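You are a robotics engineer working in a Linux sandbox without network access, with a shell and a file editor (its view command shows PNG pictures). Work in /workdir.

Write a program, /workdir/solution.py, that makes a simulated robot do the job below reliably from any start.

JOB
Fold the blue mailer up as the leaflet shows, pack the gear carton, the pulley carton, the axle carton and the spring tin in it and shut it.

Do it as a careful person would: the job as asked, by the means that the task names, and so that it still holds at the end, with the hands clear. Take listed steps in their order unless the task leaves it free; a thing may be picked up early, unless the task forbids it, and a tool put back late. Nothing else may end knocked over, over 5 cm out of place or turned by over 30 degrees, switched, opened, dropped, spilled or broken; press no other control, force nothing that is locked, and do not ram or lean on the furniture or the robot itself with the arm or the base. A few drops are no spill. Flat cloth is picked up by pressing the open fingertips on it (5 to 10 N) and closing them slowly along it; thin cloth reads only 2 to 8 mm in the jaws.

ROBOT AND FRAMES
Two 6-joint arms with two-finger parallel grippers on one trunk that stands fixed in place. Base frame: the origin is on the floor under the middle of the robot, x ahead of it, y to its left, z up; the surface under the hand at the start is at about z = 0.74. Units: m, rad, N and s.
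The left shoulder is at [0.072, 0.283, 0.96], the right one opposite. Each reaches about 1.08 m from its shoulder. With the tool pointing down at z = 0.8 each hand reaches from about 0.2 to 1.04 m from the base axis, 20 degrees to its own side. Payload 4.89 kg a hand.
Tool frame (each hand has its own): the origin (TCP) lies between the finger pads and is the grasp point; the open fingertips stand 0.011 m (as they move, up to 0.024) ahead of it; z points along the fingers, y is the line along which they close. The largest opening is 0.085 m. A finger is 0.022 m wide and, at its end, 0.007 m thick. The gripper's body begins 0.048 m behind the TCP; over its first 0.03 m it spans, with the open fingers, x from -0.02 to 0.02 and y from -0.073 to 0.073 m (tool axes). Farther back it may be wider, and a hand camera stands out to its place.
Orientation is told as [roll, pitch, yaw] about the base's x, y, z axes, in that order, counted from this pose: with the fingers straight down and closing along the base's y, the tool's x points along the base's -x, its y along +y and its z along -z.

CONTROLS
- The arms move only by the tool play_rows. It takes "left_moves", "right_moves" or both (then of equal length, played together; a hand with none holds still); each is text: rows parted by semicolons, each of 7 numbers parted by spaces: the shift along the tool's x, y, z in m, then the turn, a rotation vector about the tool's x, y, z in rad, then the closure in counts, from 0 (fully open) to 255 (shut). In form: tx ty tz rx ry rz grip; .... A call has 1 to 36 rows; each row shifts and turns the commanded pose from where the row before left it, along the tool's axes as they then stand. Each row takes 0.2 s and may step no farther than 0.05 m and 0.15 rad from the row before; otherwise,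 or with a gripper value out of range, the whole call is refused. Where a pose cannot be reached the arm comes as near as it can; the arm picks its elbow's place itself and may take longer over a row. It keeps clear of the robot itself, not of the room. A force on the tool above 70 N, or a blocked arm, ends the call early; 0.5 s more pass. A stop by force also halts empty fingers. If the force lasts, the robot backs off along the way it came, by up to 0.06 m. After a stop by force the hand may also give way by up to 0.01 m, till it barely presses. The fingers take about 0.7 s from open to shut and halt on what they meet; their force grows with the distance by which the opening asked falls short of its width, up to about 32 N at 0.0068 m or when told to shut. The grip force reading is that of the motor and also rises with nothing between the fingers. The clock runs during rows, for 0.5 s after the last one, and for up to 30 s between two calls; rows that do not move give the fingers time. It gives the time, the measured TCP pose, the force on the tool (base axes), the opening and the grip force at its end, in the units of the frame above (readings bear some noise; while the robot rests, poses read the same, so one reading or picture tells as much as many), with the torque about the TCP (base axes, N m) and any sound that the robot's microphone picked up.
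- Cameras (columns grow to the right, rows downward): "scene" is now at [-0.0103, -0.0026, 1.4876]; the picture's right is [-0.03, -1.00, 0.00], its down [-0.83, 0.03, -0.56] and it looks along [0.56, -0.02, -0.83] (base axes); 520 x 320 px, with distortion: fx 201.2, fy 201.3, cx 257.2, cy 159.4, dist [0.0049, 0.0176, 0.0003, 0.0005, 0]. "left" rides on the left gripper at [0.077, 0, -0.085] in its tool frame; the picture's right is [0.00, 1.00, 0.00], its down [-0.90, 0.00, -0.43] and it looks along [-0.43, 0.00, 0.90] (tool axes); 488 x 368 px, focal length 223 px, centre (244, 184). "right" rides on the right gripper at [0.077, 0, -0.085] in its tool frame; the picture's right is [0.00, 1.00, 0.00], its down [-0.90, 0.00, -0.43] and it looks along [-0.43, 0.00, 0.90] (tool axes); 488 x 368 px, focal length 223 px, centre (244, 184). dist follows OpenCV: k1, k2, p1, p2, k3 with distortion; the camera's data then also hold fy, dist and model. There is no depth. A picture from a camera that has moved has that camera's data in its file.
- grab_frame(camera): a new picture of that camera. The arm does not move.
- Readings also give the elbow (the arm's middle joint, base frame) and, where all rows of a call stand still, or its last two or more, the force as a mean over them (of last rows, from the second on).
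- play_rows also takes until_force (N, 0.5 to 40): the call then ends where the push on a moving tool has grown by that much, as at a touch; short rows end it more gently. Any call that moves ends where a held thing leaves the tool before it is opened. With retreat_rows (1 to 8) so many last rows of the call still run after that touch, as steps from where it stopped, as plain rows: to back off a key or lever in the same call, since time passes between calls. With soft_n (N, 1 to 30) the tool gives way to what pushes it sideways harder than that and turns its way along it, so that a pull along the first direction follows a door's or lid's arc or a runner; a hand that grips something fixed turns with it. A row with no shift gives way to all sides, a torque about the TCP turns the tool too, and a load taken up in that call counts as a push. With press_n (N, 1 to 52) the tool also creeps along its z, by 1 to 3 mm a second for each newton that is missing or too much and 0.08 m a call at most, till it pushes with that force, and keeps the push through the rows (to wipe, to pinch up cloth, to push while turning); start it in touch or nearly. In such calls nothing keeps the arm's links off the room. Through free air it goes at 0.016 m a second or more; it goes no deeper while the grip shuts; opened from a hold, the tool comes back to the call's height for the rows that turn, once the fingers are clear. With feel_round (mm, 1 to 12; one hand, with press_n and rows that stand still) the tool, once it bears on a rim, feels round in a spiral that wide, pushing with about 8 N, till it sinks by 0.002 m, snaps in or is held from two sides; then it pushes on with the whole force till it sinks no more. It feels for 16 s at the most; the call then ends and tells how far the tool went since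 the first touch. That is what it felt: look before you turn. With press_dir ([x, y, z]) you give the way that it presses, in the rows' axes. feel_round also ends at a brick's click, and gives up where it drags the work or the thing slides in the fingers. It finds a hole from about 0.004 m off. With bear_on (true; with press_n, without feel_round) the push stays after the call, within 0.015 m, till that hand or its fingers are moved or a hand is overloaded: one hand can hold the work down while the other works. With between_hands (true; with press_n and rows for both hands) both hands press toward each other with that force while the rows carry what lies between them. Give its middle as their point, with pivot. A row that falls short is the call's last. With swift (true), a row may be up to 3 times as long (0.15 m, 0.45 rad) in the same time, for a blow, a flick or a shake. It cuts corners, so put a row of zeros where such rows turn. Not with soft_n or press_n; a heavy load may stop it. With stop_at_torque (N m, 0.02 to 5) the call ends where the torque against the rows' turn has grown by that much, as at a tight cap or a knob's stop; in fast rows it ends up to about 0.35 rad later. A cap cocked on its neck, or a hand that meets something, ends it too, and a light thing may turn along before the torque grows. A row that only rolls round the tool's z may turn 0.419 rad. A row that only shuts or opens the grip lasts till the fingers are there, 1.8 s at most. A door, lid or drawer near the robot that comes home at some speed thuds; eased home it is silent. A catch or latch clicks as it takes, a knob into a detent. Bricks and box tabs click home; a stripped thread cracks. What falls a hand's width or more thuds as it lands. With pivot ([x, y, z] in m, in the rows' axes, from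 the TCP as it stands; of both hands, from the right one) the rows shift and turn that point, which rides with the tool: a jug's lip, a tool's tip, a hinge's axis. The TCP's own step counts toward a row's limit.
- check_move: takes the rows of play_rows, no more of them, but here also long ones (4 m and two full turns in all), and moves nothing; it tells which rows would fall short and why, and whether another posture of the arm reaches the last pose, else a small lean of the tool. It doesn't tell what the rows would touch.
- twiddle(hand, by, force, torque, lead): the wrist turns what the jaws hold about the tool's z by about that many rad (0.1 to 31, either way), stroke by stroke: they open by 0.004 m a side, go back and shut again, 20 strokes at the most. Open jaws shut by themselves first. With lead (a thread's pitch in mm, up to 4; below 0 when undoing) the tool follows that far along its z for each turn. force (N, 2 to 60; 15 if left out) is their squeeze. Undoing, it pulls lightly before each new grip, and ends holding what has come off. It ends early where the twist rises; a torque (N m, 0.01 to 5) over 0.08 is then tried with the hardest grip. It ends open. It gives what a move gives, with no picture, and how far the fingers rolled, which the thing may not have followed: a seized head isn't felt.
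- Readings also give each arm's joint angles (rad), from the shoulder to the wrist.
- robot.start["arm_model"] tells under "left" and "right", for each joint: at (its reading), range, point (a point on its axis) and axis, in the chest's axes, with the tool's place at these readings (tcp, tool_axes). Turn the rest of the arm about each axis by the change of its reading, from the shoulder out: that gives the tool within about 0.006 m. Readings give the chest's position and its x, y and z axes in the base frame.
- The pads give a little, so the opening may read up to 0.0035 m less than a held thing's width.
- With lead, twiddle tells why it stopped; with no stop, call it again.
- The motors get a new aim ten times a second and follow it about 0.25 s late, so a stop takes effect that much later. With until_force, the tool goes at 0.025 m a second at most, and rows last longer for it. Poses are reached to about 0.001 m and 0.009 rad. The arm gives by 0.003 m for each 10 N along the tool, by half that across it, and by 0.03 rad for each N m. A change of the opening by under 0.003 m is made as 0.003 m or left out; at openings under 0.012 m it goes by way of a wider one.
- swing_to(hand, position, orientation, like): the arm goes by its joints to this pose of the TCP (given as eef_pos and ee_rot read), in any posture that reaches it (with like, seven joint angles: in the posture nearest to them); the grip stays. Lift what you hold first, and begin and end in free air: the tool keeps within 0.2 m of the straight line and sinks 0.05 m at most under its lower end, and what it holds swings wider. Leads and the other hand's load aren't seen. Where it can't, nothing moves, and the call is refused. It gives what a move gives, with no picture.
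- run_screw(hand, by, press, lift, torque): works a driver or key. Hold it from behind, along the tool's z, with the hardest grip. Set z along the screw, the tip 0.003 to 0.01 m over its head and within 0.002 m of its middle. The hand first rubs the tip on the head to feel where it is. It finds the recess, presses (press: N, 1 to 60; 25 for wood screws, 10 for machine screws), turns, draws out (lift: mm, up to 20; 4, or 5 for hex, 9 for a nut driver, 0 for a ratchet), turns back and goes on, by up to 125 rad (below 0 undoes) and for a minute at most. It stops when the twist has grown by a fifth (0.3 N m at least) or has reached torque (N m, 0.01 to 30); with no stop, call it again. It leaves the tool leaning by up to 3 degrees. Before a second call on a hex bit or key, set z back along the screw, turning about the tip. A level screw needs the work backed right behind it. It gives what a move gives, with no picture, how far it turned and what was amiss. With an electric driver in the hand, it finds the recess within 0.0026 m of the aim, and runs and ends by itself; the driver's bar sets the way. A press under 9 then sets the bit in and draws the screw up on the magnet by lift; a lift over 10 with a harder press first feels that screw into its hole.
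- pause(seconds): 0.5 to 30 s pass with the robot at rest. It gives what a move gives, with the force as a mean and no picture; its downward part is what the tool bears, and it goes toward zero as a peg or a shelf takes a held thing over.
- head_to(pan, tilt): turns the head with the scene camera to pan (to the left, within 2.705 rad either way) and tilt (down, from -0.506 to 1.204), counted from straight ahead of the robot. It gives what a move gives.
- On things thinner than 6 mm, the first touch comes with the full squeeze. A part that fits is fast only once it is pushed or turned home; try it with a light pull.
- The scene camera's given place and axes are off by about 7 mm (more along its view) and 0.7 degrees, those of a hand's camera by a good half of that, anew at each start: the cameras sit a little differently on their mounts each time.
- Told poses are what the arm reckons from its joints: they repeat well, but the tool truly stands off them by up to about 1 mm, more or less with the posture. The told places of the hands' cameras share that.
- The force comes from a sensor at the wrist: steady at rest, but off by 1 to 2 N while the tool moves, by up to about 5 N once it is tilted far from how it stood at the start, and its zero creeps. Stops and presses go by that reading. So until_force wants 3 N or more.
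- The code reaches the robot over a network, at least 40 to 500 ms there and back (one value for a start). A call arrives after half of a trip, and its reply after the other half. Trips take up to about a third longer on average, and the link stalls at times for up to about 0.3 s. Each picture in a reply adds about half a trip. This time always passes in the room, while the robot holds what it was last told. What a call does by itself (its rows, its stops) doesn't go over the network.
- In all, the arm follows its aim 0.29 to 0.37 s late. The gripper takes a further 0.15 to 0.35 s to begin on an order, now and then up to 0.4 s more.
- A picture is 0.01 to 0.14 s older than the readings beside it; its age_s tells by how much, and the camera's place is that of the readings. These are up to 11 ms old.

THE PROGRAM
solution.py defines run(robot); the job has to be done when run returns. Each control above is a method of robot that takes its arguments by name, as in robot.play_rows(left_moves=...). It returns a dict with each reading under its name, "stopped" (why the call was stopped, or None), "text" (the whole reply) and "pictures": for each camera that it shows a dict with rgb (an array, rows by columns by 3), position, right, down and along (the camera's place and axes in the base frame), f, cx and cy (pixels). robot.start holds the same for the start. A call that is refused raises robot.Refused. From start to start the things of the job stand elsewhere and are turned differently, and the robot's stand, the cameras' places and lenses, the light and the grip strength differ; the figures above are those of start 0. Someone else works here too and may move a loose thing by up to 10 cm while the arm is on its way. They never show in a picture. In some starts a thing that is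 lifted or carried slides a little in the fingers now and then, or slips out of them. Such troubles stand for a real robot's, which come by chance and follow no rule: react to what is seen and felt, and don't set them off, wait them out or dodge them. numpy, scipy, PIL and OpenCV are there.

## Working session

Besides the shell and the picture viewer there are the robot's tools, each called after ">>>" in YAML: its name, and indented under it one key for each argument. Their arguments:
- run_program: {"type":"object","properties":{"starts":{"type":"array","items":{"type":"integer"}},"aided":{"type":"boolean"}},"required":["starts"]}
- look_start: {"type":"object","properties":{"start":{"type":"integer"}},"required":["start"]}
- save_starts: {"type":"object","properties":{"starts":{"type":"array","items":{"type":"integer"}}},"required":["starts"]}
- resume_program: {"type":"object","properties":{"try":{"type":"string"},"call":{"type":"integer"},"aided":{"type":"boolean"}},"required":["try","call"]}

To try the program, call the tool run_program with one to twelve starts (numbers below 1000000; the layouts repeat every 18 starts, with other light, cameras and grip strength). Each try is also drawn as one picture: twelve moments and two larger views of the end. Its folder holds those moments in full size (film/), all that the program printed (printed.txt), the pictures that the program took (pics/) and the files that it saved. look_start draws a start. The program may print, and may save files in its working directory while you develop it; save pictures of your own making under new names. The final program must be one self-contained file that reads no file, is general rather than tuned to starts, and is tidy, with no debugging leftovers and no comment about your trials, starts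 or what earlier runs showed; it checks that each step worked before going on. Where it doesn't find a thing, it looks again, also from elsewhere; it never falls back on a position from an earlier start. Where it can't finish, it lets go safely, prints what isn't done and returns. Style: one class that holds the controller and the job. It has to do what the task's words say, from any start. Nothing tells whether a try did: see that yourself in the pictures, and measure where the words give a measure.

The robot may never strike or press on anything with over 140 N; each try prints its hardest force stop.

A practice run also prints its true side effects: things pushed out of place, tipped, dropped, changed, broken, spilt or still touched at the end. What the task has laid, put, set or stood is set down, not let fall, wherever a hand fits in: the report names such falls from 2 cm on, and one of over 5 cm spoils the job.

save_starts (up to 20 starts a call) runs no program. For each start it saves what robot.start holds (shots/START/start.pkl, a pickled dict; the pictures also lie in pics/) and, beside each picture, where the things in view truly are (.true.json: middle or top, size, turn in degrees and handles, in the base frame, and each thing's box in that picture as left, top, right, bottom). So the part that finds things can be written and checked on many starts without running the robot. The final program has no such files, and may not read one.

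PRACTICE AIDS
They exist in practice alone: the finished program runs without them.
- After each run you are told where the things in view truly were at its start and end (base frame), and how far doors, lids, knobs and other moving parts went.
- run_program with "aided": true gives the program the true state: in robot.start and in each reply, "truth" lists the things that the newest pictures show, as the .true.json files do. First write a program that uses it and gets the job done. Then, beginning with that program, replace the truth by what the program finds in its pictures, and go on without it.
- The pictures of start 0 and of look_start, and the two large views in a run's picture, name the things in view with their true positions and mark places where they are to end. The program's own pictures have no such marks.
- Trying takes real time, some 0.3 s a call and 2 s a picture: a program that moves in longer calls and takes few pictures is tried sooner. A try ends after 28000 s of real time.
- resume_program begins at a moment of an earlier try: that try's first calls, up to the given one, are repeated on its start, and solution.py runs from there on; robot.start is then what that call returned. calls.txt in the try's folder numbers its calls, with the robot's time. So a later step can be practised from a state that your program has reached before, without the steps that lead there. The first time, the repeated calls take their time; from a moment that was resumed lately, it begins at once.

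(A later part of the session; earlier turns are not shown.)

```bash
cd /workdir; for s in 73 77 92 98 99 105 107; do d=runs/047_start$s; echo "--- $s"; n=$(grep -n "^#[0-9]* hold_rim" $d/log.txt | head -1 | cut -d: -f1); sed -n "$((n-1)),$((n+19))p" $d/log.txt | grep -vE "rise|perch" | cut -c1-200 | sed -E 's/lfe=[^ ]* lbe=[^ ]* //; s/rfe=[^ ]* rbe=[^ ]* //' ; done
```

```text
--- 73
TRK #826 0.1s sh0.55 @ 530 -151 -58 err -0.2 0.9 -0.2 front=90 back=93? lid=-21(-5) tuck=49(+2) low=90 lr=90(+2) liw=89(-2) lw=94 row=90 rr=93 riw=86 rw=91  
#827 hold_rim R 112.8 -5.1 77.8 e 0.4 -0.1 0.6 F 1 1 1 w50 o -1 -0 0 
#828 touch_down R 112.8 -5.0 64.2 e 0.4 0.0 7.0 F 1 0 2 w50 o -1 -0 0 
#829 bear_down R 112.4 -4.3 63.4 e 0.1 0.8 -1.1 F -1 -4 24 w52 o -1 -0 -0 
TRK #832 0.1s sh0.57 @ 530 -151 -58 err -0.4 0.5 -0.4 front=90 back=90(+3) lid=-21(-5) tuck=49(+2) low=89? lr=90(+2) liw=87? lw=94 row=90 rr=93 riw=86 rw=91  
#833 shut_lid L -0.0 108.8 210.9 e -0.0 -0.6 -0.1 F -1 -0 -1 w0 o -1 -3 26 
#834 shut_lid L 0.2 -45.2 128.9 e 0.1 -2.6 2.5 F -0 -5 5 w0 o -0 -2 26 
#835 shut_lid L 0.1 -61.8 69.3 e 0.1 -2.1 2.2 F -1 -5 5 w0 o 2 -2 25 
#836 shut_lid L 0.1 -76.2 66.8 e 0.2 -0.7 -0.3 F -2 -1 1 w0 o 2 -2 25 
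#837 shut_lid L 0.4 -47.0 106.2 e 0.4 -2.0 1.2 F -0 -4 2 w0 o 2 -2 26 
#838 touch_down L -1.3 -49.5 83.3 e -1.5 -4.9 23.3 F -4 -4 2 w0 o 3 4 24 stopped in row 9 (right hand): the held thing left the tool; the commanded pose is now the measured one
TRK #847 0.7s sh0.53 @ 544 -143 -64 err -0.2 0.8 -0.4 front=90? back=92? lid=30(-3) tuck=61(+2) low=90 lr=90(+2) liw=89(-2) lw=94 row=90 rr=93 riw=86 rw=91  
PRINT Mishap in shutting the lid: the fold did not stay.
#848 set_jaws L -160.4 -103.6 199.6 e 0.1 0.2 0.0 F -1 -1 -0 w85 o 2 0 1 
#849 retreat L -160.4 -103.6 199.6 e 0.1 0.2 -0.4 F -1 -1 -0 w85 o 1 1 1 
#850 set_jaws R 177.5 -68.4 200.0 e 0.0 0.0 0.0 F 2 0 1 w85 o -1 -1 -0 
--- 77
TRK #704 0.1s sh0.53 @ 540 25 -112 err 1.1 0.7 0.2 front=90 back=90? lid=-32? tuck=49 low=90 lr=93(-2) liw=86 lw=75(+19) row=90 rr=93 riw=86 rw=94 BAD lw 
#705 hold_rim R 111.4 -5.6 78.2 e -0.8 -0.5 0.9 F 1 0 1 w50 o 1 2 -0 
#706 touch_down R 110.9 -5.4 64.8 e -1.3 -0.4 7.5 F 2 0 1 w50 o 1 2 -0 
#707 bear_down R 110.0 -4.7 64.3 e -2.2 0.4 -0.8 F 4 -3 25 w52 o 0 2 0 
TRK #710 0.1s sh0.59 @ 540 25 -112 err 0.8 1.0 0.0 front=90 back=89 lid=-31(-2) tuck=49 low=90? lr=93(-2) liw=87? lw=75(+19) row=90 rr=93 riw=86 rw=94 BAD lw 
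#711 shut_lid L 0.2 137.8 200.9 e 0.3 0.2 -0.4 F 1 -1 2 w0 o 4 -3 25 
#712 shut_lid L 0.0 -31.1 151.9 e 0.0 -0.6 1.6 F 0 1 4 w0 o 1 -2 25 
#713 shut_lid L 0.3 -57.3 67.5 e 0.3 -0.3 0.3 F 1 2 -0 w0 o 4 -1 26 
#714 shut_lid L 0.3 -73.5 67.0 e 0.4 -0.6 -0.1 F 1 2 -1 w0 o 3 -1 26 
#715 shut_lid L 0.1 -45.1 105.0 e 0.0 -0.1 0.0 F 0 -0 1 w0 o 3 -1 26 
#716 touch_down L 0.4 -45.3 60.1 e 0.3 -0.3 0.1 F 1 0 1 w0 o 3 -2 26 
TRK #725 0.7s sh0.54 @ 540 24 -112 err 1.0 0.4 0.2 front=90? back=92? lid=-1(-2) tuck=52(-11) low=90 lr=94(-2) liw=86 lw=75(+19) row=90 rr=93 riw=86 rw=94 BAD tuck,lw 
PRINT Mishap in shutting the lid: the fold did not stay.
#726 set_jaws L -170.4 -69.8 200.4 e 0.1 -0.5 0.1 F 0 1 0 w85 o 1 -0 1 
#727 retreat L -170.4 -69.8 200.4 e 0.1 -0.5 0.1 F 0 1 0 w85 o 1 0 1 
#728 set_jaws R 169.2 -70.7 199.8 e 0.0 0.0 0.0 F 1 -0 1 w85 o 1 1 0 
--- 92
TRK #590 0.1s sh0.54 @ 458 -158 -84 err 1.3 -2.0 -0.4 front=90 back=90? lid=-30 tuck=50(+6) low=90 lr=92 liw=87 lw=92(+6) row=90(+2) rr=94(-2) riw=86 rw=92 BAD tuck,l
#591 hold_rim R 111.4 -5.5 76.7 e -0.9 -0.5 -0.5 F 1 -0 0 w50 o 0 0 0 
#592 touch_down R 112.1 -4.4 63.5 e -0.2 0.7 6.3 F 1 -0 1 w50 o 0 0 -0 
#593 bear_down R 112.0 -3.8 63.2 e -0.2 1.3 -0.7 F 0 -2 26 w52 o 0 -0 -0 
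TRK #596 0.1s sh0.55 @ 458 -158 -85 err 1.1 -2.1 -0.7 front=90 back=89 lid=-30(-2) tuck=56? low=90 lr=92 liw=87? lw=92(+6) row=90(+2) rr=94(-2) riw=86 rw=92 BAD lw 
#597 shut_lid L -0.1 131.1 201.8 e -0.1 -0.6 -0.6 F -1 0 -0 w0 o 1 -1 25 
#598 shut_lid L 0.6 -34.1 148.0 e 0.5 -1.6 2.0 F 1 -3 6 w0 o 1 -2 25 
#599 shut_lid L 0.3 -60.0 67.3 e 0.2 -3.3 0.1 F 2 -7 3 w0 o 1 -1 25 
#600 shut_lid L 0.4 -72.9 66.4 e 0.3 -0.4 -0.7 F 0 -0 0 w0 o 1 -1 25 
#601 shut_lid L 0.2 -45.0 104.4 e 0.2 -0.1 -0.6 F 0 -0 0 w0 o 0 -2 26 
#602 touch_down L 0.7 -45.9 61.7 e 0.7 -1.0 1.7 F -2 -3 7 w0 o 1 -1 24 
TRK #611 0.7s sh0.75 @ 460 -158 -85 err 1.6 -1.8 -0.6 front=90 back=91 lid=92(-16) tuck=89? low=90 lr=92 liw=87 lw=92(+6) row=90 rr=94(-2) riw=86 rw=92 BAD lid,lw 
PRINT Mishap in shutting the lid: the fold did not stay.
#612 set_jaws L -170.1 -70.4 199.6 e 0.3 0.2 -0.2 F 1 -1 -0 w84 o 1 0 0 
#613 retreat L -170.1 -70.4 199.6 e 0.3 0.2 -0.6 F 1 -0 0 w84 o 2 0 0 
#614 set_jaws R 169.2 -71.3 199.7 e 0.0 0.0 0.0 F 1 0 0 w85 o 1 -0 0 
--- 98
TRK #604 0.1s sh0.56 @ 446 -148 -88 err 2.4 0.1 -0.2 front=90 back=91? lid=-32? tuck=50(+3) low=90 lr=93 liw=86 lw=92(+5) row=90 rr=93(-2) riw=86 rw=92  
#605 hold_rim R 112.5 -5.6 77.3 e 0.0 -0.5 0.1 F -0 1 0 w50 o 0 -0 1 
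#606 touch_down R 112.8 -5.3 64.0 e 0.3 -0.3 6.8 F -0 -0 0 w50 o 1 -0 1 
#607 bear_down R 112.5 -4.7 63.2 e 0.1 0.4 -1.4 F -2 -2 24 w54 o 1 0 1 
TRK #610 0.1s sh0.56 @ 446 -148 -89 err 2.3 0.0 -0.8 front=90 back=89 lid=-31 tuck=50(+3) low=91? lr=93 liw=87? lw=92(+4) row=90 rr=93(-2) riw=86 rw=92  
#611 shut_lid L -0.5 136.7 200.4 e -0.5 0.4 -0.4 F -0 1 0 w0 o -0 -2 24 
#612 shut_lid L 0.3 -31.2 152.6 e 0.3 -1.0 2.3 F -0 -3 7 w0 o -0 -2 24 
#613 shut_lid L 0.1 -59.3 68.1 e 0.0 -2.6 0.9 F 1 -6 4 w0 o -1 -1 25 
#614 shut_lid L -0.1 -72.3 67.3 e -0.1 0.1 0.2 F -0 1 2 w0 o -1 -1 25 
#615 shut_lid L -0.4 -45.1 104.8 e -0.4 -0.1 -0.2 F -0 0 1 w0 o -1 -2 26 
#616 touch_down L -0.1 -45.5 62.0 e -0.1 -0.5 2.0 F -2 -3 6 w0 o -1 -1 25 
TRK #625 0.8s sh0.73 @ 448 -149 -89 err 2.4 -0.5 0.4 front=90 back=92? lid=92(-14) tuck=89? low=90 lr=93 liw=86 lw=92(+5) row=90 rr=93(-2) riw=86 rw=92 BAD lid 
PRINT Mishap in shutting the lid: the fold did not stay.
#626 set_jaws L -170.3 -71.1 199.3 e 0.4 0.1 0.0 F 1 -0 1 w84 o -1 -1 -0 
#627 retreat L -170.3 -70.8 200.2 e 0.4 0.4 0.2 F 0 -0 1 w84 o -1 -1 -0 
#628 set_jaws R 169.3 -73.4 200.3 e 0.5 -1.6 1.1 F -1 -0 -0 w85 o 0 -0 1 
--- 99
TRK #559 0.1s sh0.52 @ 560 -136 -61 err -0.9 1.6 0.2 front=90 back=91? lid=-32 tuck=49? low=90(+3) lr=92 liw=88 lw=94(+3) row=90 rr=93 riw=86 rw=91  
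#560 hold_rim R 111.7 -5.4 77.2 e -0.6 -0.3 0.1 F 1 -0 0 w50 o -0 1 -0 
#561 touch_down R 112.2 -5.3 64.8 e -0.1 -0.2 7.7 F 1 -0 1 w50 o -0 1 0 
#562 bear_down R 112.4 -4.5 64.2 e 0.1 0.6 -0.9 F -3 -2 24 w52 o -1 1 -0 
TRK #565 0.1s sh0.47 @ 560 -137 -61 err -0.8 0.7 -0.4 front=90 back=90 lid=-32 tuck=46(+2) low=92? lr=92 liw=87? lw=94(+3) row=90 rr=93 riw=86 rw=91  
#566 shut_lid L -0.1 133.3 202.2 e -0.0 -0.1 -0.5 F 1 -1 -1 w0 o -2 -1 24 
#567 shut_lid L 0.6 -35.9 147.8 e 0.6 -2.1 1.8 F 1 -2 5 w0 o 0 -2 24 
#568 shut_lid L 0.1 -60.5 67.9 e 0.1 -2.5 0.8 F -0 -2 3 w0 o -0 -1 24 
#569 shut_lid L 0.4 -74.2 67.2 e 0.4 -0.4 0.1 F -1 2 -0 w0 o 0 -1 24 
#570 shut_lid L 0.0 -45.5 105.0 e 0.1 -0.4 -0.0 F 0 -0 0 w0 o 0 -2 24 
#571 touch_down L 0.0 -46.3 61.8 e 0.1 -1.2 1.8 F -2 -2 6 w0 o 1 -2 24 
TRK #580 0.6s sh0.69 @ 561 -136 -61 err -0.8 1.7 0.1 front=89 back=91 lid=92(-15) tuck=89? low=90(+3) lr=92 liw=88 lw=94(+3) row=90 rr=93 riw=86 rw=91 BAD lid 
PRINT Mishap in shutting the lid: the fold did not stay.
#581 set_jaws L -170.2 -70.3 200.3 e 0.2 -0.0 -0.1 F -1 1 0 w85 o 1 -0 0 
#582 retreat L -170.2 -70.2 200.3 e 0.2 -0.0 -0.1 F -1 1 0 w85 o 1 0 1 
#583 set_jaws R 170.0 -72.6 198.7 e 0.0 0.0 0.0 F 1 -0 1 w85 o -1 0 0 
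--- 105
TRK #621 0.1s sh0.57 @ 446 -65 -97 err 1.0 -0.9 0.0 front=90 back=90? lid=-31? tuck=50(+2) low=90 lr=93 liw=86 lw=94(+2) row=90 rr=93 riw=86 rw=93  
#622 hold_rim R 112.8 -4.7 77.0 e 0.4 0.3 -0.1 F -0 -0 -1 w50 o 1 1 0 
#623 touch_down R 112.8 -4.8 63.9 e 0.4 0.2 6.7 F 0 -1 -1 w50 o 1 0 -0 
#624 bear_down R 112.4 -4.1 63.2 e 0.2 1.0 -1.0 F 0 -4 25 w52 o 1 1 -0 
TRK #627 0.1s sh0.58 @ 446 -64 -97 err -0.3 -0.2 -0.1 front=90 back=89 lid=-31 tuck=52? low=90(+2) lr=93 liw=87? lw=94(+2) row=90 rr=93 riw=86 rw=93  
#628 shut_lid L 0.2 128.1 204.0 e 0.3 -0.5 -0.2 F 0 -0 0 w0 o 0 -4 25 
#629 shut_lid L 0.1 -37.3 143.5 e 0.1 -1.5 1.8 F -0 -3 5 w0 o 0 -3 24 
#630 shut_lid L 0.2 -60.5 67.7 e 0.3 -2.8 0.6 F 1 -5 3 w0 o 0 -3 24 
#631 shut_lid L -0.3 -74.1 67.1 e -0.3 -0.8 -0.0 F 2 0 1 w0 o 0 -3 24 
#632 shut_lid L -0.1 -45.7 105.1 e -0.2 -0.6 0.1 F 1 -0 0 w0 o 0 -3 24 
#633 touch_down L 0.4 -46.0 61.3 e 0.3 -1.0 1.3 F 0 1 3 w0 o 0 -3 24 
TRK #642 0.7s sh0.73 @ 447 -64 -97 err 1.2 -0.1 0.0 front=89 back=91 lid=91(-3) tuck=88? low=90(+2) lr=93 liw=87 lw=94(+2) row=90 rr=93 riw=86 rw=93  
#643 set_jaws L -168.9 -70.8 200.0 e 0.3 0.2 -0.1 F 1 0 0 w85 o -0 -0 -2 
#644 retreat L -168.9 -70.8 200.0 e 0.3 0.2 -0.1 F 1 0 0 w85 o -1 -0 -1 
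#645 set_jaws R 170.1 -71.8 199.4 e 0.0 0.0 0.0 F -0 -0 -2 w85 o 1 0 0 
#646 retreat R 170.1 -71.9 200.5 e 0.0 -0.1 0.5 F -1 -0 -2 w85 o 1 0 0 
--- 107
TRK #576 0.1s sh0.51 @ 584 -170 -50 err 0.0 0.2 0.1 front=90 back=90? lid=-32? tuck=50 low=90 lr=91 liw=88 lw=89 row=90 rr=93 riw=86 rw=94  
#577 hold_rim R 111.8 -5.0 77.1 e -0.6 -0.0 -0.0 F 0 -1 0 w50 o -1 -1 -1 
#578 touch_down R 112.6 -4.3 64.1 e 0.2 0.6 7.0 F 0 -1 1 w50 o -0 -1 -2 
#579 bear_down R 112.5 -4.2 63.5 e 0.1 0.7 -0.9 F -4 -4 24 w52 o -0 -1 -1 
TRK #582 0.1s sh0.57 @ 584 -170 -50 err -0.1 -0.3 0.0 front=90 back=89 lid=-32 tuck=50 low=90? lr=91 liw=87? lw=89 row=90 rr=93 riw=86 rw=94  
#583 shut_lid L -0.5 133.8 202.2 e -0.5 0.4 -0.2 F 0 -0 -1 w0 o -3 -3 24 
#584 shut_lid L 0.1 -34.9 148.3 e 0.0 -1.3 2.3 F 1 -4 5 w0 o -2 -3 24 
#585 shut_lid L -0.2 -61.0 67.8 e -0.3 -3.2 0.7 F 1 -6 3 w0 o -4 -1 26 
#586 shut_lid L -0.2 -74.0 66.5 e -0.2 -0.3 -0.5 F -1 -1 -1 w0 o -3 -1 25 
#587 shut_lid L -0.2 -45.3 105.0 e -0.2 -0.3 -0.0 F -0 0 -0 w0 o -3 -1 25 
#588 touch_down L -0.4 -46.4 62.3 e -0.4 -1.4 2.3 F -2 -3 6 w0 o -2 -1 25 
TRK #597 0.7s sh0.69 @ 585 -170 -50 err 0.2 0.5 -0.0 front=90 back=91 lid=92(-3) tuck=88? low=90 lr=91(+2) liw=89 lw=89 row=90 rr=93 riw=86 rw=94  
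#598 set_jaws L -169.5 -71.7 199.4 e 0.0 0.0 0.0 F -0 -2 -1 w85 o -0 -1 0 
#599 retreat L -169.7 -71.8 200.4 e -0.2 -0.1 0.4 F -0 -2 -1 w85 o -0 -0 0 
#600 set_jaws R 169.5 -71.2 199.8 e 0.0 0.0 0.0 F -0 -0 0 w85 o -0 -2 -0 
#601 retreat R 169.5 -71.2 199.8 e 0.0 0.0 -0.2 F -0 -0 0 w85 o -0 -2 -1 
```

```bash
cd /workdir; for s in 77 105; do d=runs/047_start$s; echo "--- $s"; n=$(grep -n "^=== 12" $d/log.txt | head -1 | cut -d: -f1); m=$(grep -n "^=== 14" $d/log.txt | head -1 | cut -d: -f1); sed -n "$n,${m}p" $d/log.txt | grep -vE "rise|perch|park" | cut -c1-200 | sed -E 's/lfe=[^ ]* lbe=[^ ]* //; s/rfe=[^ ]* rbe=[^ ]* //' ; done; grep -hE "^TRK" runs/047_start77/log.txt | grep -oE "#[0-9]+|lw=[^ ]*" | paste -sd' ' | cut -c300-1200
```

```text
--- 77
=== 12 folding the left wing  call 437 sim 853 real 2085 cpu 66 mem 198
#438 set_jaws L -43.5 -65.1 22.2 e -0.3 -1.9 -12.0 F 1 -0 1 w30 o -0 0 0 
TRK #443 0.1s sh0.63 @ 576 52 -86 err 2.0 0.4 0.1 front=90? back=89? lid=-4(+2) low=90 lr=94(-2) liw=86 row=90 rr=94(-2) riw=86 rw=94  
PLAN lid flaps 0 576 52 -86 -> 576 52 -86 0.0s
TRK #448 0.1s sh0.64 @ 576 52 -86 err 2.0 0.4 0.1 front=90? back=90? lid=-4 low=90 lr=94(-2) liw=86 row=90 rr=94 riw=86 rw=94  
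#449 pinch_wall R 62.5 -62.6 129.6 e 0.3 -0.7 -0.4 F 0 0 1 w36 o 2 0 -0 
#450 pinch_wall R 33.2 -62.7 37.4 e 1.0 -0.8 -0.6 F -1 0 2 w36 o 2 1 0 
#451 pinch_wall R 32.9 -62.4 37.3 e 0.8 -0.5 -0.6 F -1 1 1 w3 o 2 1 0 
#452 bear_down R 32.6 -61.6 36.2 e 0.5 0.2 -1.7 F 2 -5 29 w3 o 2 1 -0 
TRK #455 0.1s sh0.65 @ 576 53 -86 err 0.6 0.9 -0.1 front=90 back=90 lid=-4 low=90 lr=94(-2) liw=86 row=90 rr=94 riw=86 rw=94  
#456 fold_wing L -225.1 50.4 221.1 e -0.1 0.5 1.0 F 2 1 0 w60 o 2 -5 29 
#457 fold_wing L -132.7 115.9 115.9 e -0.7 -0.1 0.5 F 5 -0 3 w60 o -1 -3 30 
#458 fold_wing L -97.4 43.6 114.8 e -1.0 -0.2 0.6 F 3 0 2 w61 o -0 -4 28 
#459 fold_wing L -88.6 41.8 114.4 e -1.3 0.3 0.2 F 3 1 3 w50 o 0 -3 30 
#460 fold_wing L -79.5 43.4 114.9 e -1.1 0.4 0.8 F 3 -0 2 w42 o 0 -3 30 
#461 fold_wing L -72.3 45.0 113.9 e -0.7 -0.3 -0.2 F 4 -0 2 w36 o 0 -3 30 
#462 fold_wing L -66.6 48.1 114.2 e -0.4 0.5 0.1 F 4 -0 2 w30 o 0 -2 29 
#463 fold_wing L -63.3 49.9 114.1 e -1.1 -0.4 -0.1 F 4 -0 4 w25 o 0 -2 30 
#464 fold_wing L -60.0 52.8 114.0 e -0.6 -0.1 -0.3 F 4 -1 2 w21 o -0 -2 28 
#466 fold_wing L -100.2 50.0 114.4 e -0.1 0.2 0.1 F 6 -0 2 w62 o 1 -2 30 
#467 fold_wing L -225.9 20.5 220.7 e -0.8 0.5 0.6 F 1 0 0 w62 o -1 -1 29 
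TRK #471 0.7s sh0.60 @ 577 53 -86 err 0.1 1.1 -0.0 front=90 back=90 lid=-3 low=91? lr=93(-2) liw=86 lw=96? row=90 rr=93 riw=86 rw=94  
=== 13 creasing the tuck flap  call 471 sim 910 real 2253 cpu 67 mem 198
#472 crease_tuck L -0.0 71.8 223.8 e -0.0 0.5 -0.2 F 1 1 0 w70 o 1 -1 30 
#473 crease_tuck L 0.2 71.2 222.6 e 0.2 -0.1 -1.2 F 1 -0 -2 w3 o 1 -2 29 
#474 crease_tuck L -0.2 150.5 157.6 e -0.3 0.4 2.7 F 2 0 4 w3 o 0 -0 29 
#476 crease_tuck L -0.1 116.3 199.0 e -0.2 0.2 -0.9 F 2 0 -1 w3 o -0 -1 28 
#477 crease_tuck L 0.3 116.0 200.0 e 0.2 -0.0 0.2 F 1 1 -0 w50 o -0 -0 28 
#478 crease_tuck L -119.9 0.3 290.2 e -0.1 0.2 0.2 F 0 -0 -0 w50 o 0 -0 29 
TRK #482 0.5s sh0.61 @ 577 54 -86 err 0.3 1.6 0.1 front=90 back=89 lid=-32? tuck=50? low=90 lr=93(-2) liw=86 lw=95? row=90 rr=93 riw=86 rw=95?  
=== 14 packing the gear carton  call 482 sim 935 real 2340 cpu 68 mem 198
--- 105
=== 12 folding the left wing  call 415 sim 854 real 2038 cpu 52 mem 198
#416 set_jaws L -46.2 -63.4 21.5 e -0.3 -1.7 -11.0 F 0 0 -0 w30 o 0 -1 -2 
TRK #421 0.1s sh0.62 @ 445 -66 -97 err 0.7 -1.8 0.1 front=90 back=90 lid=-5(+4) low=90 lr=93 liw=86 row=90 rr=93 riw=86 rw=93  
PLAN lid flaps 0 445 -66 -97 -> 445 -66 -97 0.0s
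TRK #426 0.1s sh0.61 @ 445 -66 -97 err 0.8 -1.9 0.1 front=90? back=89? lid=-5(+3) low=90 lr=93 liw=86 row=90 rr=93 riw=86 rw=93  
#427 pinch_wall R 62.5 -62.8 130.8 e 0.6 -1.2 0.8 F -0 -1 -1 w35 o 1 0 0 
#428 pinch_wall R 32.1 -61.6 40.3 e 0.2 -0.0 2.3 F -0 -1 -1 w35 o 1 0 0 
#429 pinch_wall R 31.8 -62.0 39.8 e -0.0 -0.4 1.7 F -0 -1 -2 w3 o 1 0 0 
#430 bear_down R 31.7 -61.6 38.7 e -0.1 -0.0 0.6 F 2 -5 29 w3 o 1 0 0 
TRK #433 0.1s sh0.60 @ 445 -65 -97 err 0.7 0.2 -0.4 front=90 back=90 lid=-4(+3) low=90(+2) lr=93 liw=86 row=90 rr=93 riw=86 rw=93  
#434 fold_wing L -225.2 49.7 219.5 e -0.2 -0.3 -0.6 F 1 0 0 w60 o 5 -4 31 
#435 fold_wing L -131.5 115.5 115.4 e 0.5 0.0 0.0 F 1 2 -0 w60 o 4 -4 30 
#436 fold_wing L -96.3 44.2 114.2 e 0.1 -0.3 -0.1 F -1 3 -0 w61 o 4 -4 30 
#437 fold_wing L -87.5 41.5 114.4 e -0.3 -0.7 0.3 F -0 1 1 w50 o 1 -3 29 
#438 fold_wing L -78.1 43.4 114.5 e 0.2 -0.3 0.3 F -0 1 0 w43 o 2 -3 30 
#439 fold_wing L -71.8 45.6 114.4 e -0.2 -0.5 0.2 F 0 1 1 w36 o 1 -2 29 
#440 fold_wing L -65.9 48.0 114.2 e 0.4 -0.6 -0.0 F 0 1 0 w31 o 1 -3 29 
#441 fold_wing L -62.0 50.6 113.8 e 0.2 -0.6 -0.4 F -0 1 1 w25 o 2 -2 29 
#442 fold_wing L -59.3 52.8 114.3 e 0.0 -1.0 0.0 F 1 1 0 w21 o 0 -2 27 
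#444 fold_wing L -99.3 50.0 114.1 e 0.6 -0.7 -0.1 F 2 1 1 w62 o 1 -3 30 
#445 fold_wing L -224.5 19.4 219.9 e 0.5 -0.6 -0.1 F 1 0 0 w62 o 0 -2 29 
TRK #449 0.6s sh0.56 @ 446 -63 -97 err 0.3 0.5 -0.0 front=90 back=90 lid=-3(+2) low=92? lr=92? liw=86 lw=95? row=90 rr=93 riw=86 rw=93  
=== 13 creasing the tuck flap  call 449 sim 919 real 2214 cpu 53 mem 198
#450 crease_tuck L -0.0 63.0 223.9 e -0.1 -0.3 -0.1 F 0 0 0 w70 o 2 -2 29 
#451 crease_tuck L 0.0 63.3 222.4 e -0.1 0.0 -1.8 F 4 -1 -2 w3 o 0 -4 29 
#452 crease_tuck L -0.4 151.1 157.8 e -0.5 0.6 2.9 F 1 1 5 w3 o -2 0 28 
#454 crease_tuck L -0.1 116.2 198.8 e -0.1 -0.4 -1.1 F 0 -0 -1 w3 o -2 -2 29 
#455 crease_tuck L -0.6 116.6 199.9 e -0.7 0.1 -0.1 F 1 0 1 w50 o -1 -2 29 
#456 crease_tuck L -119.6 0.0 290.3 e 0.3 -0.1 0.2 F 1 0 0 w50 o 0 -1 28 
TRK #460 0.6s sh0.57 @ 447 -64 -97 err -0.1 0.4 -0.1 front=90 back=89 lid=-31? tuck=51? low=90(+2) lr=93 liw=86 lw=96? row=90 rr=93 riw=86 rw=92?  
=== 14 packing the gear carton  call 460 sim 948 real 2307 cpu 54 mem 198
86 lw=92 #596 lw=92 #604 lw=75(+18) #612 lw=75(+19) #656 lw=75(+19) #666 lw=75(+19) #690 lw=75(+19) #695 lw=75(+19) #699 lw=75(+19) #704 lw=75(+19) #710 lw=75(+19) #725 lw=75(+19) #734 lw=75(+19) #742 lw=94? #747 lw=75(+19) #753 lw=75(+19) #768 lw=75(+19) #777 lw=75(+19) #785 lw=94? #790 lw=75(+19) #796 lw=75(+19) #811 lw=75(+19) #820 lw=75(+19) #828 lw=94? #833 lw=75(+19) #839 lw=75(+19) #854 lw=75(+19) #863 lw=75(+19) #871 lw=94? #876 lw=75(+19) #882 lw=75(+19) #897 lw=75(+19) #906 lw=75(+19) #914 lw=94? #919 lw=75(+19) #925 lw=75(+19) #940 lw=75(+19)
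```

```bash
cd /workdir; sed -n 1,235p src/c_vision.py
```

```text
    # ---------------------------------------------------------------- pictures

    def model_card(self):
        """Each panel as a convex slab (its planes, and which of them are blue), and points along the borders of its faces."""
        self.slabs, points, tangents, owners = [], [], [], []
        for index, (name, (*_, outline)) in enumerate(PANELS.items()):
            corners = [(x, y, z) for x, y in outline for z in (0, CARD)]
            planes = np.unique(ConvexHull(corners).equations.round(6), axis=0)
            blue = abs(planes[:, 2]) > 0.9
            for _, point, axis, _ in (PANELS[other] for other in CREASES if name in (other, PANELS[other][0])):
                blue |= (abs(planes[:, :2] @ point + planes[:, 3]) < 0.1) & (abs(planes[:, :2] @ axis) < 1e-3)
            self.slabs.append((planes, blue))
            for a, b in zip(corners, corners[2:] + corners[:2]):
                edge = np.subtract(b, a)
                count = int(np.linalg.norm(edge) / 9)
                points += [a + edge * (i + 0.5) / count for i in range(count)]
                tangents += [unit(edge)] * count
                owners += [index] * count
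        self.border = np.array(points), np.array(tangents), np.array(owners)

    def own_body(self):
        """Balls (x, y, z, radius) that cover both arms."""
        balls = []
        for hand in SIDE:
            (tcp, axes), width = self.measured(hand), self.opening(hand)
            tip, elbow = self.tip_length(width), 1000 * vec(*self.reply[hand + "_elbow"])
            links = [((0, 0, tip - 85), (0, 0, -150), 44), ((0, 0, -150), (0, 0, -242), 55), ((40, 0, -100), (85, 0, -100), 35)]
            for s in (-1, 1):
                knuckle = (0, s * (width / 2 + 9), tip - 40)
                links += [((0, s * (width / 2 + 3), tip - 6), knuckle, 14), (knuckle, (0, s * (width / 4 + 48), tip - 85), 21)]
            links = [(tcp + axes @ a, tcp + axes @ b, radius) for a, b, radius in links]
            links += [(tcp - 242 * axes[:, 2], elbow, 100), (elbow, self.shoulder(hand), 90)]
            balls += [(*centre, radius) for a, b, radius in links for centre in np.linspace(a, b, 8)]
        return np.array(balls)

    def view_of(self, camera, picture):
        """A picture freed of distortion, with its camera and the pixels that the arms leave clear."""
        rgb = np.ascontiguousarray(picture["rgb"])
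        lens = np.array([[picture["f"], 0, picture["cx"]], [0, picture.get("fy", picture["f"]), picture["cy"]], [0, 0, 1]])
        if picture.get("dist") is not None:
            rgb = cv2.undistort(rgb, lens, vec(*picture["dist"]))
        rgb = rgb.astype(np.float32)
        view = {"camera": camera, "rgb": rgb, "lens": lens, "warmth": rgb[..., 0] - 0.4 * rgb[..., 2], "blue": self.blueness(rgb),
                "position": 1000 * vec(*picture["position"]),
                "axes": np.array([picture["right"], picture["down"], picture["along"]]).T}
        rows, columns = rgb.shape[:2]
        origin, rays = self.rays(view, np.dstack(np.meshgrid(np.arange(1.5, columns, 4), np.arange(1.5, rows, 4))))
        balls = self.own_body()
        distance = np.linalg.norm(balls[:, :3] - origin, axis=1)
        balls, distance = balls[distance > balls[:, 3] + 5], distance[distance > balls[:, 3] + 5]
        clear = (rays @ (balls[:, :3] - origin).T < np.sqrt(distance ** 2 - balls[:, 3] ** 2)).all(-1)
        view["clear"] = cv2.resize(clear.astype(np.float32), (columns, rows))
        return view

    def look(self, *cameras):
        return [self.view_of(camera, self.note(self.robot.grab_frame(camera=camera))["pictures"][camera]) for camera in cameras]

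    def eye(self, view, state=None):
        """The camera's place and axes, corrected for how it sits on its mount."""
        error = vec(*[(state or self.state)[view["camera"], i] for i in range(6)])
        return view["position"] + view["axes"] @ error[:3], view["axes"] @ turn(*error[3:])

    def project(self, view, points, state=None):
        origin, axes = self.eye(view, state)
        seen = (points - origin) @ axes @ view["lens"].T
        return np.where(seen[..., 2:] > 20, seen[..., :2] / np.maximum(seen[..., 2:], 20), -1000)

    def rays(self, view, pixels, state=None):
        origin, axes = self.eye(view, state)
        back = axes @ np.linalg.inv(view["lens"])
        return origin, unit(pixels @ back[:, :2].T + back[:, 2])

    @staticmethod
    def sample(image, pixels):
        return cv2.remap(image, pixels.astype(np.float32), None, cv2.INTER_LINEAR)

    def from_above(self, view, image, grid):
        """What the image shows at the points of a grid, and where that is in clear sight."""
        pixels = self.project(view, grid)
        return self.sample(image, pixels), self.sample(view["clear"], pixels) > 0.99

    @staticmethod
    def level_grid(centre, half, cell, height):
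        """A square of points at one height; its rows run along y and its columns along x."""
        steps = np.arange(-half, half + cell / 2, cell)
        x, y = np.meshgrid(centre[0] + steps, centre[1] + steps)
        return np.dstack([x, y, np.full_like(x, height)])

    @staticmethod
    def blueness(rgb):
        """From +1 for the card's blue to -1 for any other colour."""
        red, green, blue = cv2.split(rgb)
        return np.clip(np.minimum((blue - red) / (blue + red + 20) - 0.1, (blue - green) / (blue + green + 20) - 0.02) * 16, -1, 1)

    # ---------------------------------------------------------------- seeing the mailer

    @staticmethod
    def panel_frames(state):
        """Where each panel is: rotations and shifts from the flat blank to the base frame."""
        frames = {"floor": (turn(z=state["yaw"]), vec(state["x"], state["y"], state["z"]))}
        for name in CREASES:
            parent, point, axis, _ = PANELS[name]
            fold, point = turn(*(vec(*axis) * state[name])), vec(*point, CARD / 2)
            axes, origin = frames[parent]
            frames[name] = axes @ fold, origin + axes @ (point - fold @ point)
        return [np.array(part) for part in zip(*frames.values())]

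    def panel_corners(self, state):
        return [np.array([(x, y, CARD / 2) for x, y in outline]) @ axes.T + shift
                for (*_, outline), axes, shift in zip(PANELS.values(), *self.panel_frames(state))]

    def cast(self, view, pixels, state):
        """For each pixel: how far off the card is there, and whether it is blue (its cut edges are brown)."""
        origin, rays = self.rays(view, pixels.reshape(-1, 2), state)
        rays = rays.astype(np.float32).T
        depth, face = np.full(rays.shape[1], np.inf), np.zeros(rays.shape[1], bool)
        for (planes, blue), axes, shift in zip(self.slabs, *self.panel_frames(state)):
            normals = planes[:, :3] @ axes.T
            slope = normals.astype(np.float32) @ rays + 1e-9
            reach = (normals @ (shift - origin) - planes[:, 3]).astype(np.float32)[:, None] / slope
            entries = np.where(slope < 0, reach, 0)
            entry = entries.max(0)
            hit = (entry < np.where(slope > 0, reach, np.inf).min(0)) & (entry < depth)
            depth[hit], face[hit] = entry[hit], blue[entries[:, hit].argmax(0)]
        return depth.reshape(pixels.shape[:-1]), face.reshape(pixels.shape[:-1])

    def border_points(self, state, chosen=slice(None), ahead=0.0):
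        points, tangents, owners = (part[chosen] for part in self.border)
        axes, shifts = self.panel_frames(state)
        return np.einsum("nij,nj->ni", axes[owners], points + ahead * tangents) + shifts[owners]

    def match_borders(self, view, state, search):
        """Slides the model's pattern across each visible border; gives points, normals, found pixels and weights."""
        points = self.border_points(state)
        pixels = self.project(view, points, state)
        normals = unit(self.project(view, self.border_points(state, ahead=1.0), state) - pixels)[:, ::-1] * (1, -1)

        def across(chosen, half):
            return pixels[chosen, None] + np.arange(-half, half + 0.1, 0.5)[:, None] * normals[chosen, None]

        chosen = np.flatnonzero(self.sample(view["clear"], across(slice(None), 5)).min(1) > 0.99)
        depth, face = self.cast(view, across(chosen, 0.25), state)
        in_front = depth.min(1) > np.linalg.norm(points[chosen] - self.eye(view, state)[0], axis=1) - 6
        chosen = chosen[in_front & (face[:, 0] != face[:, 1])]
        if len(chosen) == 0:
            return chosen, np.zeros((0, 2)), np.zeros((0, 2)), np.zeros(0)
        pattern = ndimage.gaussian_filter1d(1.0 - self.cast(view, across(chosen, 4.25), state)[1], 1.8, axis=1, mode="nearest")
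        pattern -= pattern.mean(1, keepdims=True)
        seen = self.sample(view["warmth"], across(chosen, 4.25 + search))
        seen = np.lib.stride_tricks.sliding_window_view(seen, pattern.shape[1], axis=1)
        seen = seen - seen.mean(2, keepdims=True)
        overlap = np.einsum("nsk,nk->ns", seen, unit(pattern))
        likeness = overlap / np.sqrt((seen ** 2).sum(2) + 150)
        offsets = np.arange(-search, search + 0.1, 0.5)
        best = (likeness - 0.1 * (offsets / search) ** 2)[:, 1:-1].argmax(1) + 1
        before, peak, after = (likeness[np.arange(len(best)), best + i] for i in (-1, 0, 1))
        offset = offsets[best] + np.clip(0.25 * (after - before) / np.maximum(2 * peak - before - after, 1e-4), -0.5, 0.5)
        weight = np.clip((peak - 0.6) / 0.3, 0, 1) * np.minimum(np.linalg.norm(pattern, axis=1) / 1.8, 1) ** 2
        return chosen, normals[chosen], pixels[chosen] + offset[:, None] * normals[chosen], weight

    def fit(self, views, state, spreads, searches):
        """Moves the named unknowns, each expected within its spread, till the model lies on the pictures.

        Gives the new state, the share of the borders that agree, and a score for comparing it with other fits.
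        """
        names, spread = list(spreads), vec(*spreads.values())
        state, prior = dict(state), vec(*[state[name] for name in names])
        for search in searches:
            matches = [self.match_borders(view, state, search) for view in views]
            weight = np.concatenate([match[3] for match in matches])

            def misses(trial):
                points = self.border_points(trial)
                return np.concatenate([((self.project(view, points[chosen], trial) - found) * normals).sum(1)
                                       for view, (chosen, normals, found, _) in zip(views, matches)])

            miss, now = misses(state), vec(*[state[name] for name in names])
            slopes = np.array([misses({**state, name: state[name] + 0.01}) - miss for name in names]).T / 0.01
            step = np.zeros(len(names))
            for scale in np.geomspace(search, 0.2 + search / 10, 8):
                trust = 0.5 * weight / (1 + ((miss + slopes @ step) / scale) ** 2) ** 2
                stiffness = slopes.T * trust @ slopes + np.diag(spread ** -2)
                step = np.linalg.solve(stiffness, (prior - now) / spread ** 2 - slopes.T @ (trust * miss))
            state.update(zip(names, now + step))
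        agreed = (weight / (1 + ((miss + slopes @ step) / 1.2) ** 2)).sum()
        return Fit(state, agreed / (len(weight) + 10), agreed - 0.45 * len(weight) + sum(self.blue_area(view, state) for view in views) / 160)

    def blue_area(self, view, state):
        """The area of the model that the picture shows blue, less what it does not; far pictures count less."""
        covered = np.zeros(view["clear"].shape, np.uint8)
        for corners in self.panel_corners(state):
            pixels = self.project(view, corners, state)
            if (pixels > -1000).all():
                cv2.fillConvexPoly(covered, np.int32(pixels * 16), 1, shift=4)
        distance = np.linalg.norm(view["position"] - self.frame[1])
        return (covered * view["clear"] * view["blue"]).sum() * distance * min(distance, 350) / view["lens"][0, 0] ** 2

    def card_point(self, name, x, y):
        """Where a point of the flat blank is now, in the mailer frame."""
        axes, shift = (part[list(PANELS).index(name)] for part in self.panel_frames(self.state))
        return self.to_mailer(axes @ (x, y, CARD / 2) + shift)

    def silhouette(self, state, grid, eye=None):
        """The cells of a level grid that the card covers, seen from an eye or from straight above."""
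        covered, cell = np.zeros(grid.shape[:2], np.uint8), grid[0, 1, 0] - grid[0, 0, 0]
        for corners in self.panel_corners(state):
            if eye is not None:
                corners = eye + (corners - eye) * (grid[0, 0, 2] - eye[2]) / (corners[:, 2:] - eye[2])
            cv2.fillConvexPoly(covered, np.int32((corners - grid[0, 0])[:, :2] / cell * 16), 1, shift=4)
        return covered > 0

    def search_mailer(self, views, state, yaws):
        """Searches the whole table for the mailer, folded as in a state; gives its place and how well it matches."""
        grid = self.level_grid((500, 0), 1000, 6, self.state["z"] + CARD)
        window = self.level_grid((state["x"], state["y"]), 396, 6, self.state["z"] + CARD)
        blue, seen = np.array([self.from_above(view, view["blue"], grid) for view in views]).swapaxes(0, 1)
        blue = (blue * seen).sum(0) / np.maximum(seen.sum(0), 1)
        found = []
        for yaw in yaws:
            shape = self.silhouette({**state, "yaw": yaw}, window, self.eye(views[0])[0])
            pattern = 3.0 * shape - 2.0 * ndimage.binary_dilation(shape, iterations=5)
            score = cv2.filter2D(blue, -1, pattern / abs(pattern).sum(), borderType=cv2.BORDER_CONSTANT)
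            found.append((score.max(), *grid.reshape(-1, 3)[score.argmax(), :2], yaw))
        return dict(zip(("x", "y", "yaw"), max(found)[1:])), max(found)[0]

    def locate(self):
        """Measures the mailer's place and folds anew, if need be from elsewhere; gives the pictures."""
        for _ in range(2):
            free = [hand for hand in SIDE if hand not in self.holds]
            for hand in free:
                self.settle(hand)
            views = self.look(SCENE, LEFT, RIGHT)
            if self.track(views):
                return views
            for hand in free:
```

```bash
cd /workdir; d=runs/047_start77;  n=$(grep -n "^TRK #596" $d/log.txt | cut -d: -f1); sed -n "$((n-22)),$((n+24))p" $d/log.txt | cut -c1-130; sed -n 235,300p src/c_vision.py
```

```text
#572 set_jaws L 53.0 -151.1 4.4 e 1.3 0.1 1.9 F -0 0 2 w60 o -0 1 0 
#573 carry L 53.0 -151.5 23.5 e 1.3 -0.2 1.0 F 0 -0 -0 w60 o -0 0 0 
#574 carry L 52.6 -151.0 106.2 e 0.9 0.3 1.2 F -0 1 -0 w60 o -1 0 0 
#575 carry L -14.3 -27.6 105.7 e 0.7 0.4 0.7 F 0 -0 0 w60 o -0 0 0 
#576 carry L -14.6 -27.8 95.6 e 0.3 0.3 0.6 F 1 0 1 w60 o -0 0 0 
#577 carry L -14.5 -28.1 26.4 e 0.4 -0.0 0.4 F -0 0 0 w60 o 0 0 1 
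#578 touch_down L -14.1 -28.0 7.4 e 0.9 0.1 11.4 F 1 -0 0 w60 o -0 0 1 
#579 carry L -14.0 -21.8 7.4 e 0.9 -0.2 -0.3 F -0 0 1 w60 o -0 -0 1 
HELD pulley carton -0.2 -0.2 -15.0 tilt 0
#581 set_jaws L -14.0 -21.8 9.3 e 0.9 -0.2 -0.3 F -0 0 1 w67 o -0 0 1 
#582 release L -14.4 -21.9 99.1 e 0.5 -0.4 -0.5 F 0 0 0 w67 o -0 0 1 
#583 look_inside L 0.2 -14.8 134.7 e 0.2 0.2 -0.2 F 0 0 1 w70 o -0 0 1 
TRK #586 0.1s sh0.60 @ 539 24 -111 err 1.0 0.9 0.4 front=90 back=89 lid=-30(-2) tuck=50(-2) lfe=91? lbe=90? low=90 lr=93(-2) liw=8
ITEM #586 gear carton -54 27 183 err -0.2 -0.2 1.0 tilt0 z752
ITEM #586 pulley carton -14 -20 181 err 1.2 -0.5 0.0 tilt0 z752
#587 push_item L 31.9 -20.6 89.6 e 0.8 -0.2 -0.4 F 0 0 1 w0 o 0 0 1 
#588 push_item L 31.7 -20.5 31.9 e 0.5 -0.2 -0.1 F 0 1 1 w0 o -0 -0 1 
#589 touch_down L 31.4 -20.3 7.9 e 0.2 0.0 -0.1 F 0 0 2 w0 o -0 -0 1 
#590 push_item L -15.9 -20.4 7.5 e 0.5 -0.1 -0.5 F 1 0 1 w0 o -0 -0 1 
#591 push_item L -9.7 -20.5 8.0 e 0.7 -0.2 0.0 F 1 -0 1 w0 o -0 0 1 
#592 rise L -9.6 -20.7 90.0 e 0.1 -0.2 0.0 F 1 -0 1 w0 o -0 0 1 
#593 look_inside L -0.1 -15.5 135.0 e -0.1 -0.6 0.1 F 1 -1 0 w70 o -0 0 1 
TRK #596 0.1s sh0.61 @ 539 24 -111 err 1.0 0.7 0.4 front=90 back=89 lid=-30(-2) tuck=50(-2) lfe=91? lbe=90? low=90 lr=93(-2) liw=8
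ITEM #596 gear carton -54 27 181 err 0.8 -0.4 -1.0 tilt0 z752
ITEM #596 pulley carton -51 -12 271 err 6.8 -11.5 89.0 BAD tilt0 z752
#597 push_item L -49.8 32.5 90.1 e 0.1 0.5 0.1 F 0 -0 1 w0 o -0 0 1 
#598 push_item L -50.2 32.7 32.2 e -0.3 0.7 0.2 F 0 0 1 w0 o -0 0 0 
#599 touch_down L -50.0 32.7 19.5 e -0.1 0.7 11.5 F -0 0 1 w0 o -0 0 1 
#600 rise L -50.1 32.4 90.0 e -0.1 -0.4 0.0 F -0 -0 0 w0 o 0 -0 1 
#601 look_inside L 0.0 -15.6 134.5 e 0.1 -0.6 -0.6 F 0 -1 1 w70 o -1 0 0 
TRK #604 0.1s sh0.61 @ 539 25 -112 err 1.4 0.5 0.5 front=90 back=89 lid=-31(-2) tuck=50 lfe=91? lbe=90? low=90 lr=93(-2) liw=86 lw
ITEM #604 gear carton -54 27 182 err -0.2 -0.3 0.0 tilt0 z752
ITEM #604 pulley carton -50 -13 272 err 5.9 -11.9 -90.0 BAD tilt0 z752
#605 push_item L -49.6 32.7 90.8 e 0.3 0.6 0.8 F -0 -0 2 w0 o 0 -0 1 
#606 push_item L -49.5 32.8 32.1 e 0.5 0.6 0.1 F -1 -0 1 w0 o 0 -0 1 
#607 touch_down L -49.2 32.9 19.5 e 0.8 0.7 11.5 F 0 0 2 w0 o 0 -0 0 
#608 rise L -49.7 32.9 89.9 e -0.4 0.0 -0.1 F 0 1 1 w0 o -0 0 0 
#609 look_inside L 0.4 -15.0 135.1 e 0.4 -0.1 -0.0 F -1 0 0 w70 o -0 0 0 
TRK #612 0.1s sh0.60 @ 540 25 -112 err 0.9 1.0 0.0 front=90 back=89 lid=-31(-2) tuck=49 lfe=91? lbe=90? low=90 lr=93(-2) liw=86 lw
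ITEM #612 gear carton -54 27 182 err -0.4 -0.1 1.0 tilt0 z752
ITEM #612 pulley carton -50 -13 270 err 5.9 -11.4 89.0 BAD tilt0 z752
#613 perch L -170.9 -69.1 200.1 e -0.9 0.9 0.0 F 2 1 0 w85 o -0 0 0 
=== 16 packing the axle carton  call 613 sim 1110 real 2609 cpu 78 mem 198
#614 pick L -192.4 213.1 149.7 e 0.4 1.2 -1.7 F -0 1 0 w40 o 0 0 0 
ITEM #616 axle carton -192 213 260 err 0.8 -0.5 0.0 tilt0 z748
#617 pick L -191.7 214.0 90.1 e 0.5 0.7 -1.3 F 1 -0 1 w40 o -0 -0 0 
ITEM #618 axle carton -192 213 260 err 0.8 -0.5 0.0 tilt0 z748
            for hand in free:
                self.park(hand)
        raise RuntimeError("the mailer was lost from sight")

    def track(self, views):
        """Fits the model, allowing for a step that fell short of what was expected and for a mailer that was moved."""
        spreads = {"x": 8, "y": 8, "yaw": 3, **{name: 8 if name in self.expected else 2.5 for name in CREASES}}
        guesses = [{**self.state, **{name: value + short * (self.state[name] - value) for name, value in self.expected.items()}}
                   for short in np.linspace(0, 1, 7 if self.expected else 1)]
        fits = [self.fit(views, guess, spreads, (8, 5, 3, 2)) for guess in guesses]
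        best = max(fits, key=lambda fit: fit.score + 6 * (fit is fits[0]))
        if best.share < 0.4:
            places = [{}, self.search_mailer(views[:1], best.state, best.state["yaw"] + np.arange(-60, 61, 4))[0]]
            fits = [self.fit(views, {**best.state, **place}, spreads, (20, 14, 9, 6, 3, 2)) for place in places]
            best = max([best, *fits], key=lambda fit: fit.score + 5 * (fit is best))
        if best.share < 0.22:
            return False
        packed = {name: self.item_place(name) for name in self.items if self.in_mailer(name)}
        turned, self.state, self.expected = best.state["yaw"] - self.state["yaw"], best.state, {}
        for name, place in packed.items():
            self.items[name] = vec(*self.to_base(place)[:2], self.items[name][2] + turned)
        return True

    def survey(self):
        """Finds the blank, learns how the cameras sit from views all round it, and maps the table."""
        views = [self.view_of(camera, self.robot.start["pictures"][camera]) for camera in (SCENE, LEFT, RIGHT)]
        place, match = self.search_mailer(views, self.state, range(-180, 180, 4))
        for pan in (0.0, -0.7, 0.7):
            if match > 0.55:
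                break
            for hand, side in SIDE.items():
                self.move(hand, self.overhead(hand, vec(380, -330 * side * (1 + abs(pan)), 0), 320))
            self.note(self.robot.head_to(pan=pan, tilt=0.95))
            place, match = self.search_mailer(self.look(SCENE, LEFT, RIGHT), self.state, range(-180, 180, 4))
        if match <= 0.55:
            raise RuntimeError("the blank was not found")
        self.state.update(place)
        centre = self.to_base(vec(0, 60, 0))
        sight = centre - views[0]["position"]
        self.note(self.robot.head_to(pan=float(np.arctan2(sight[1], sight[0])),
                                     tilt=float(min(np.arctan2(-sight[2], np.hypot(*sight[:2])), 1.15))))
        for hand in SIDE:
            self.park(hand)
        views = self.look(SCENE, LEFT, RIGHT)
        for hand, side in SIDE.items():
            beside = centre + 130 * turn(z=-90 * side) @ unit(centre * (1, 1, 0))
            for target, height, swing in ((centre, 300, 0), (centre, 300, -80), (beside, 110, -80), (beside, 110, 80)):
                pose = self.overhead(hand, target, height, swing * side)
                if np.linalg.norm(pose.tcp[:2] - centre[:2]) > 190:
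                    pose = self.overhead(hand, target, 300, swing * side)
                self.move(hand, pose._replace(tcp=vec(*pose.tcp[:2], max(pose.tcp[2], self.goal[hand].tcp[2] - 100))), pose, step=48)
                views += self.look(hand)
            self.park(hand)
        self.calibrate(views, 20)
        hand = self.nearer_hand(self.frame[1])
        axes = pointing(heading(self.shoulder(hand) - self.frame[1]) - self.state["yaw"])
        self.move(hand, self.in_reach(hand, self.pose((0, 0, 300), axes)), self.pose((0, 0, 25), axes))
        self.state["z"] += self.touch_down(hand, 45) - CARD + 0.4
        self.park(hand)
        self.calibrate(views, 0.3)
        self.map_table(views)
        self.find_items(views)

    def nearer_hand(self, point):
        return min(SIDE, key=lambda hand: abs(np.linalg.norm((point - self.shoulder(hand))[:2]) - 540))
```

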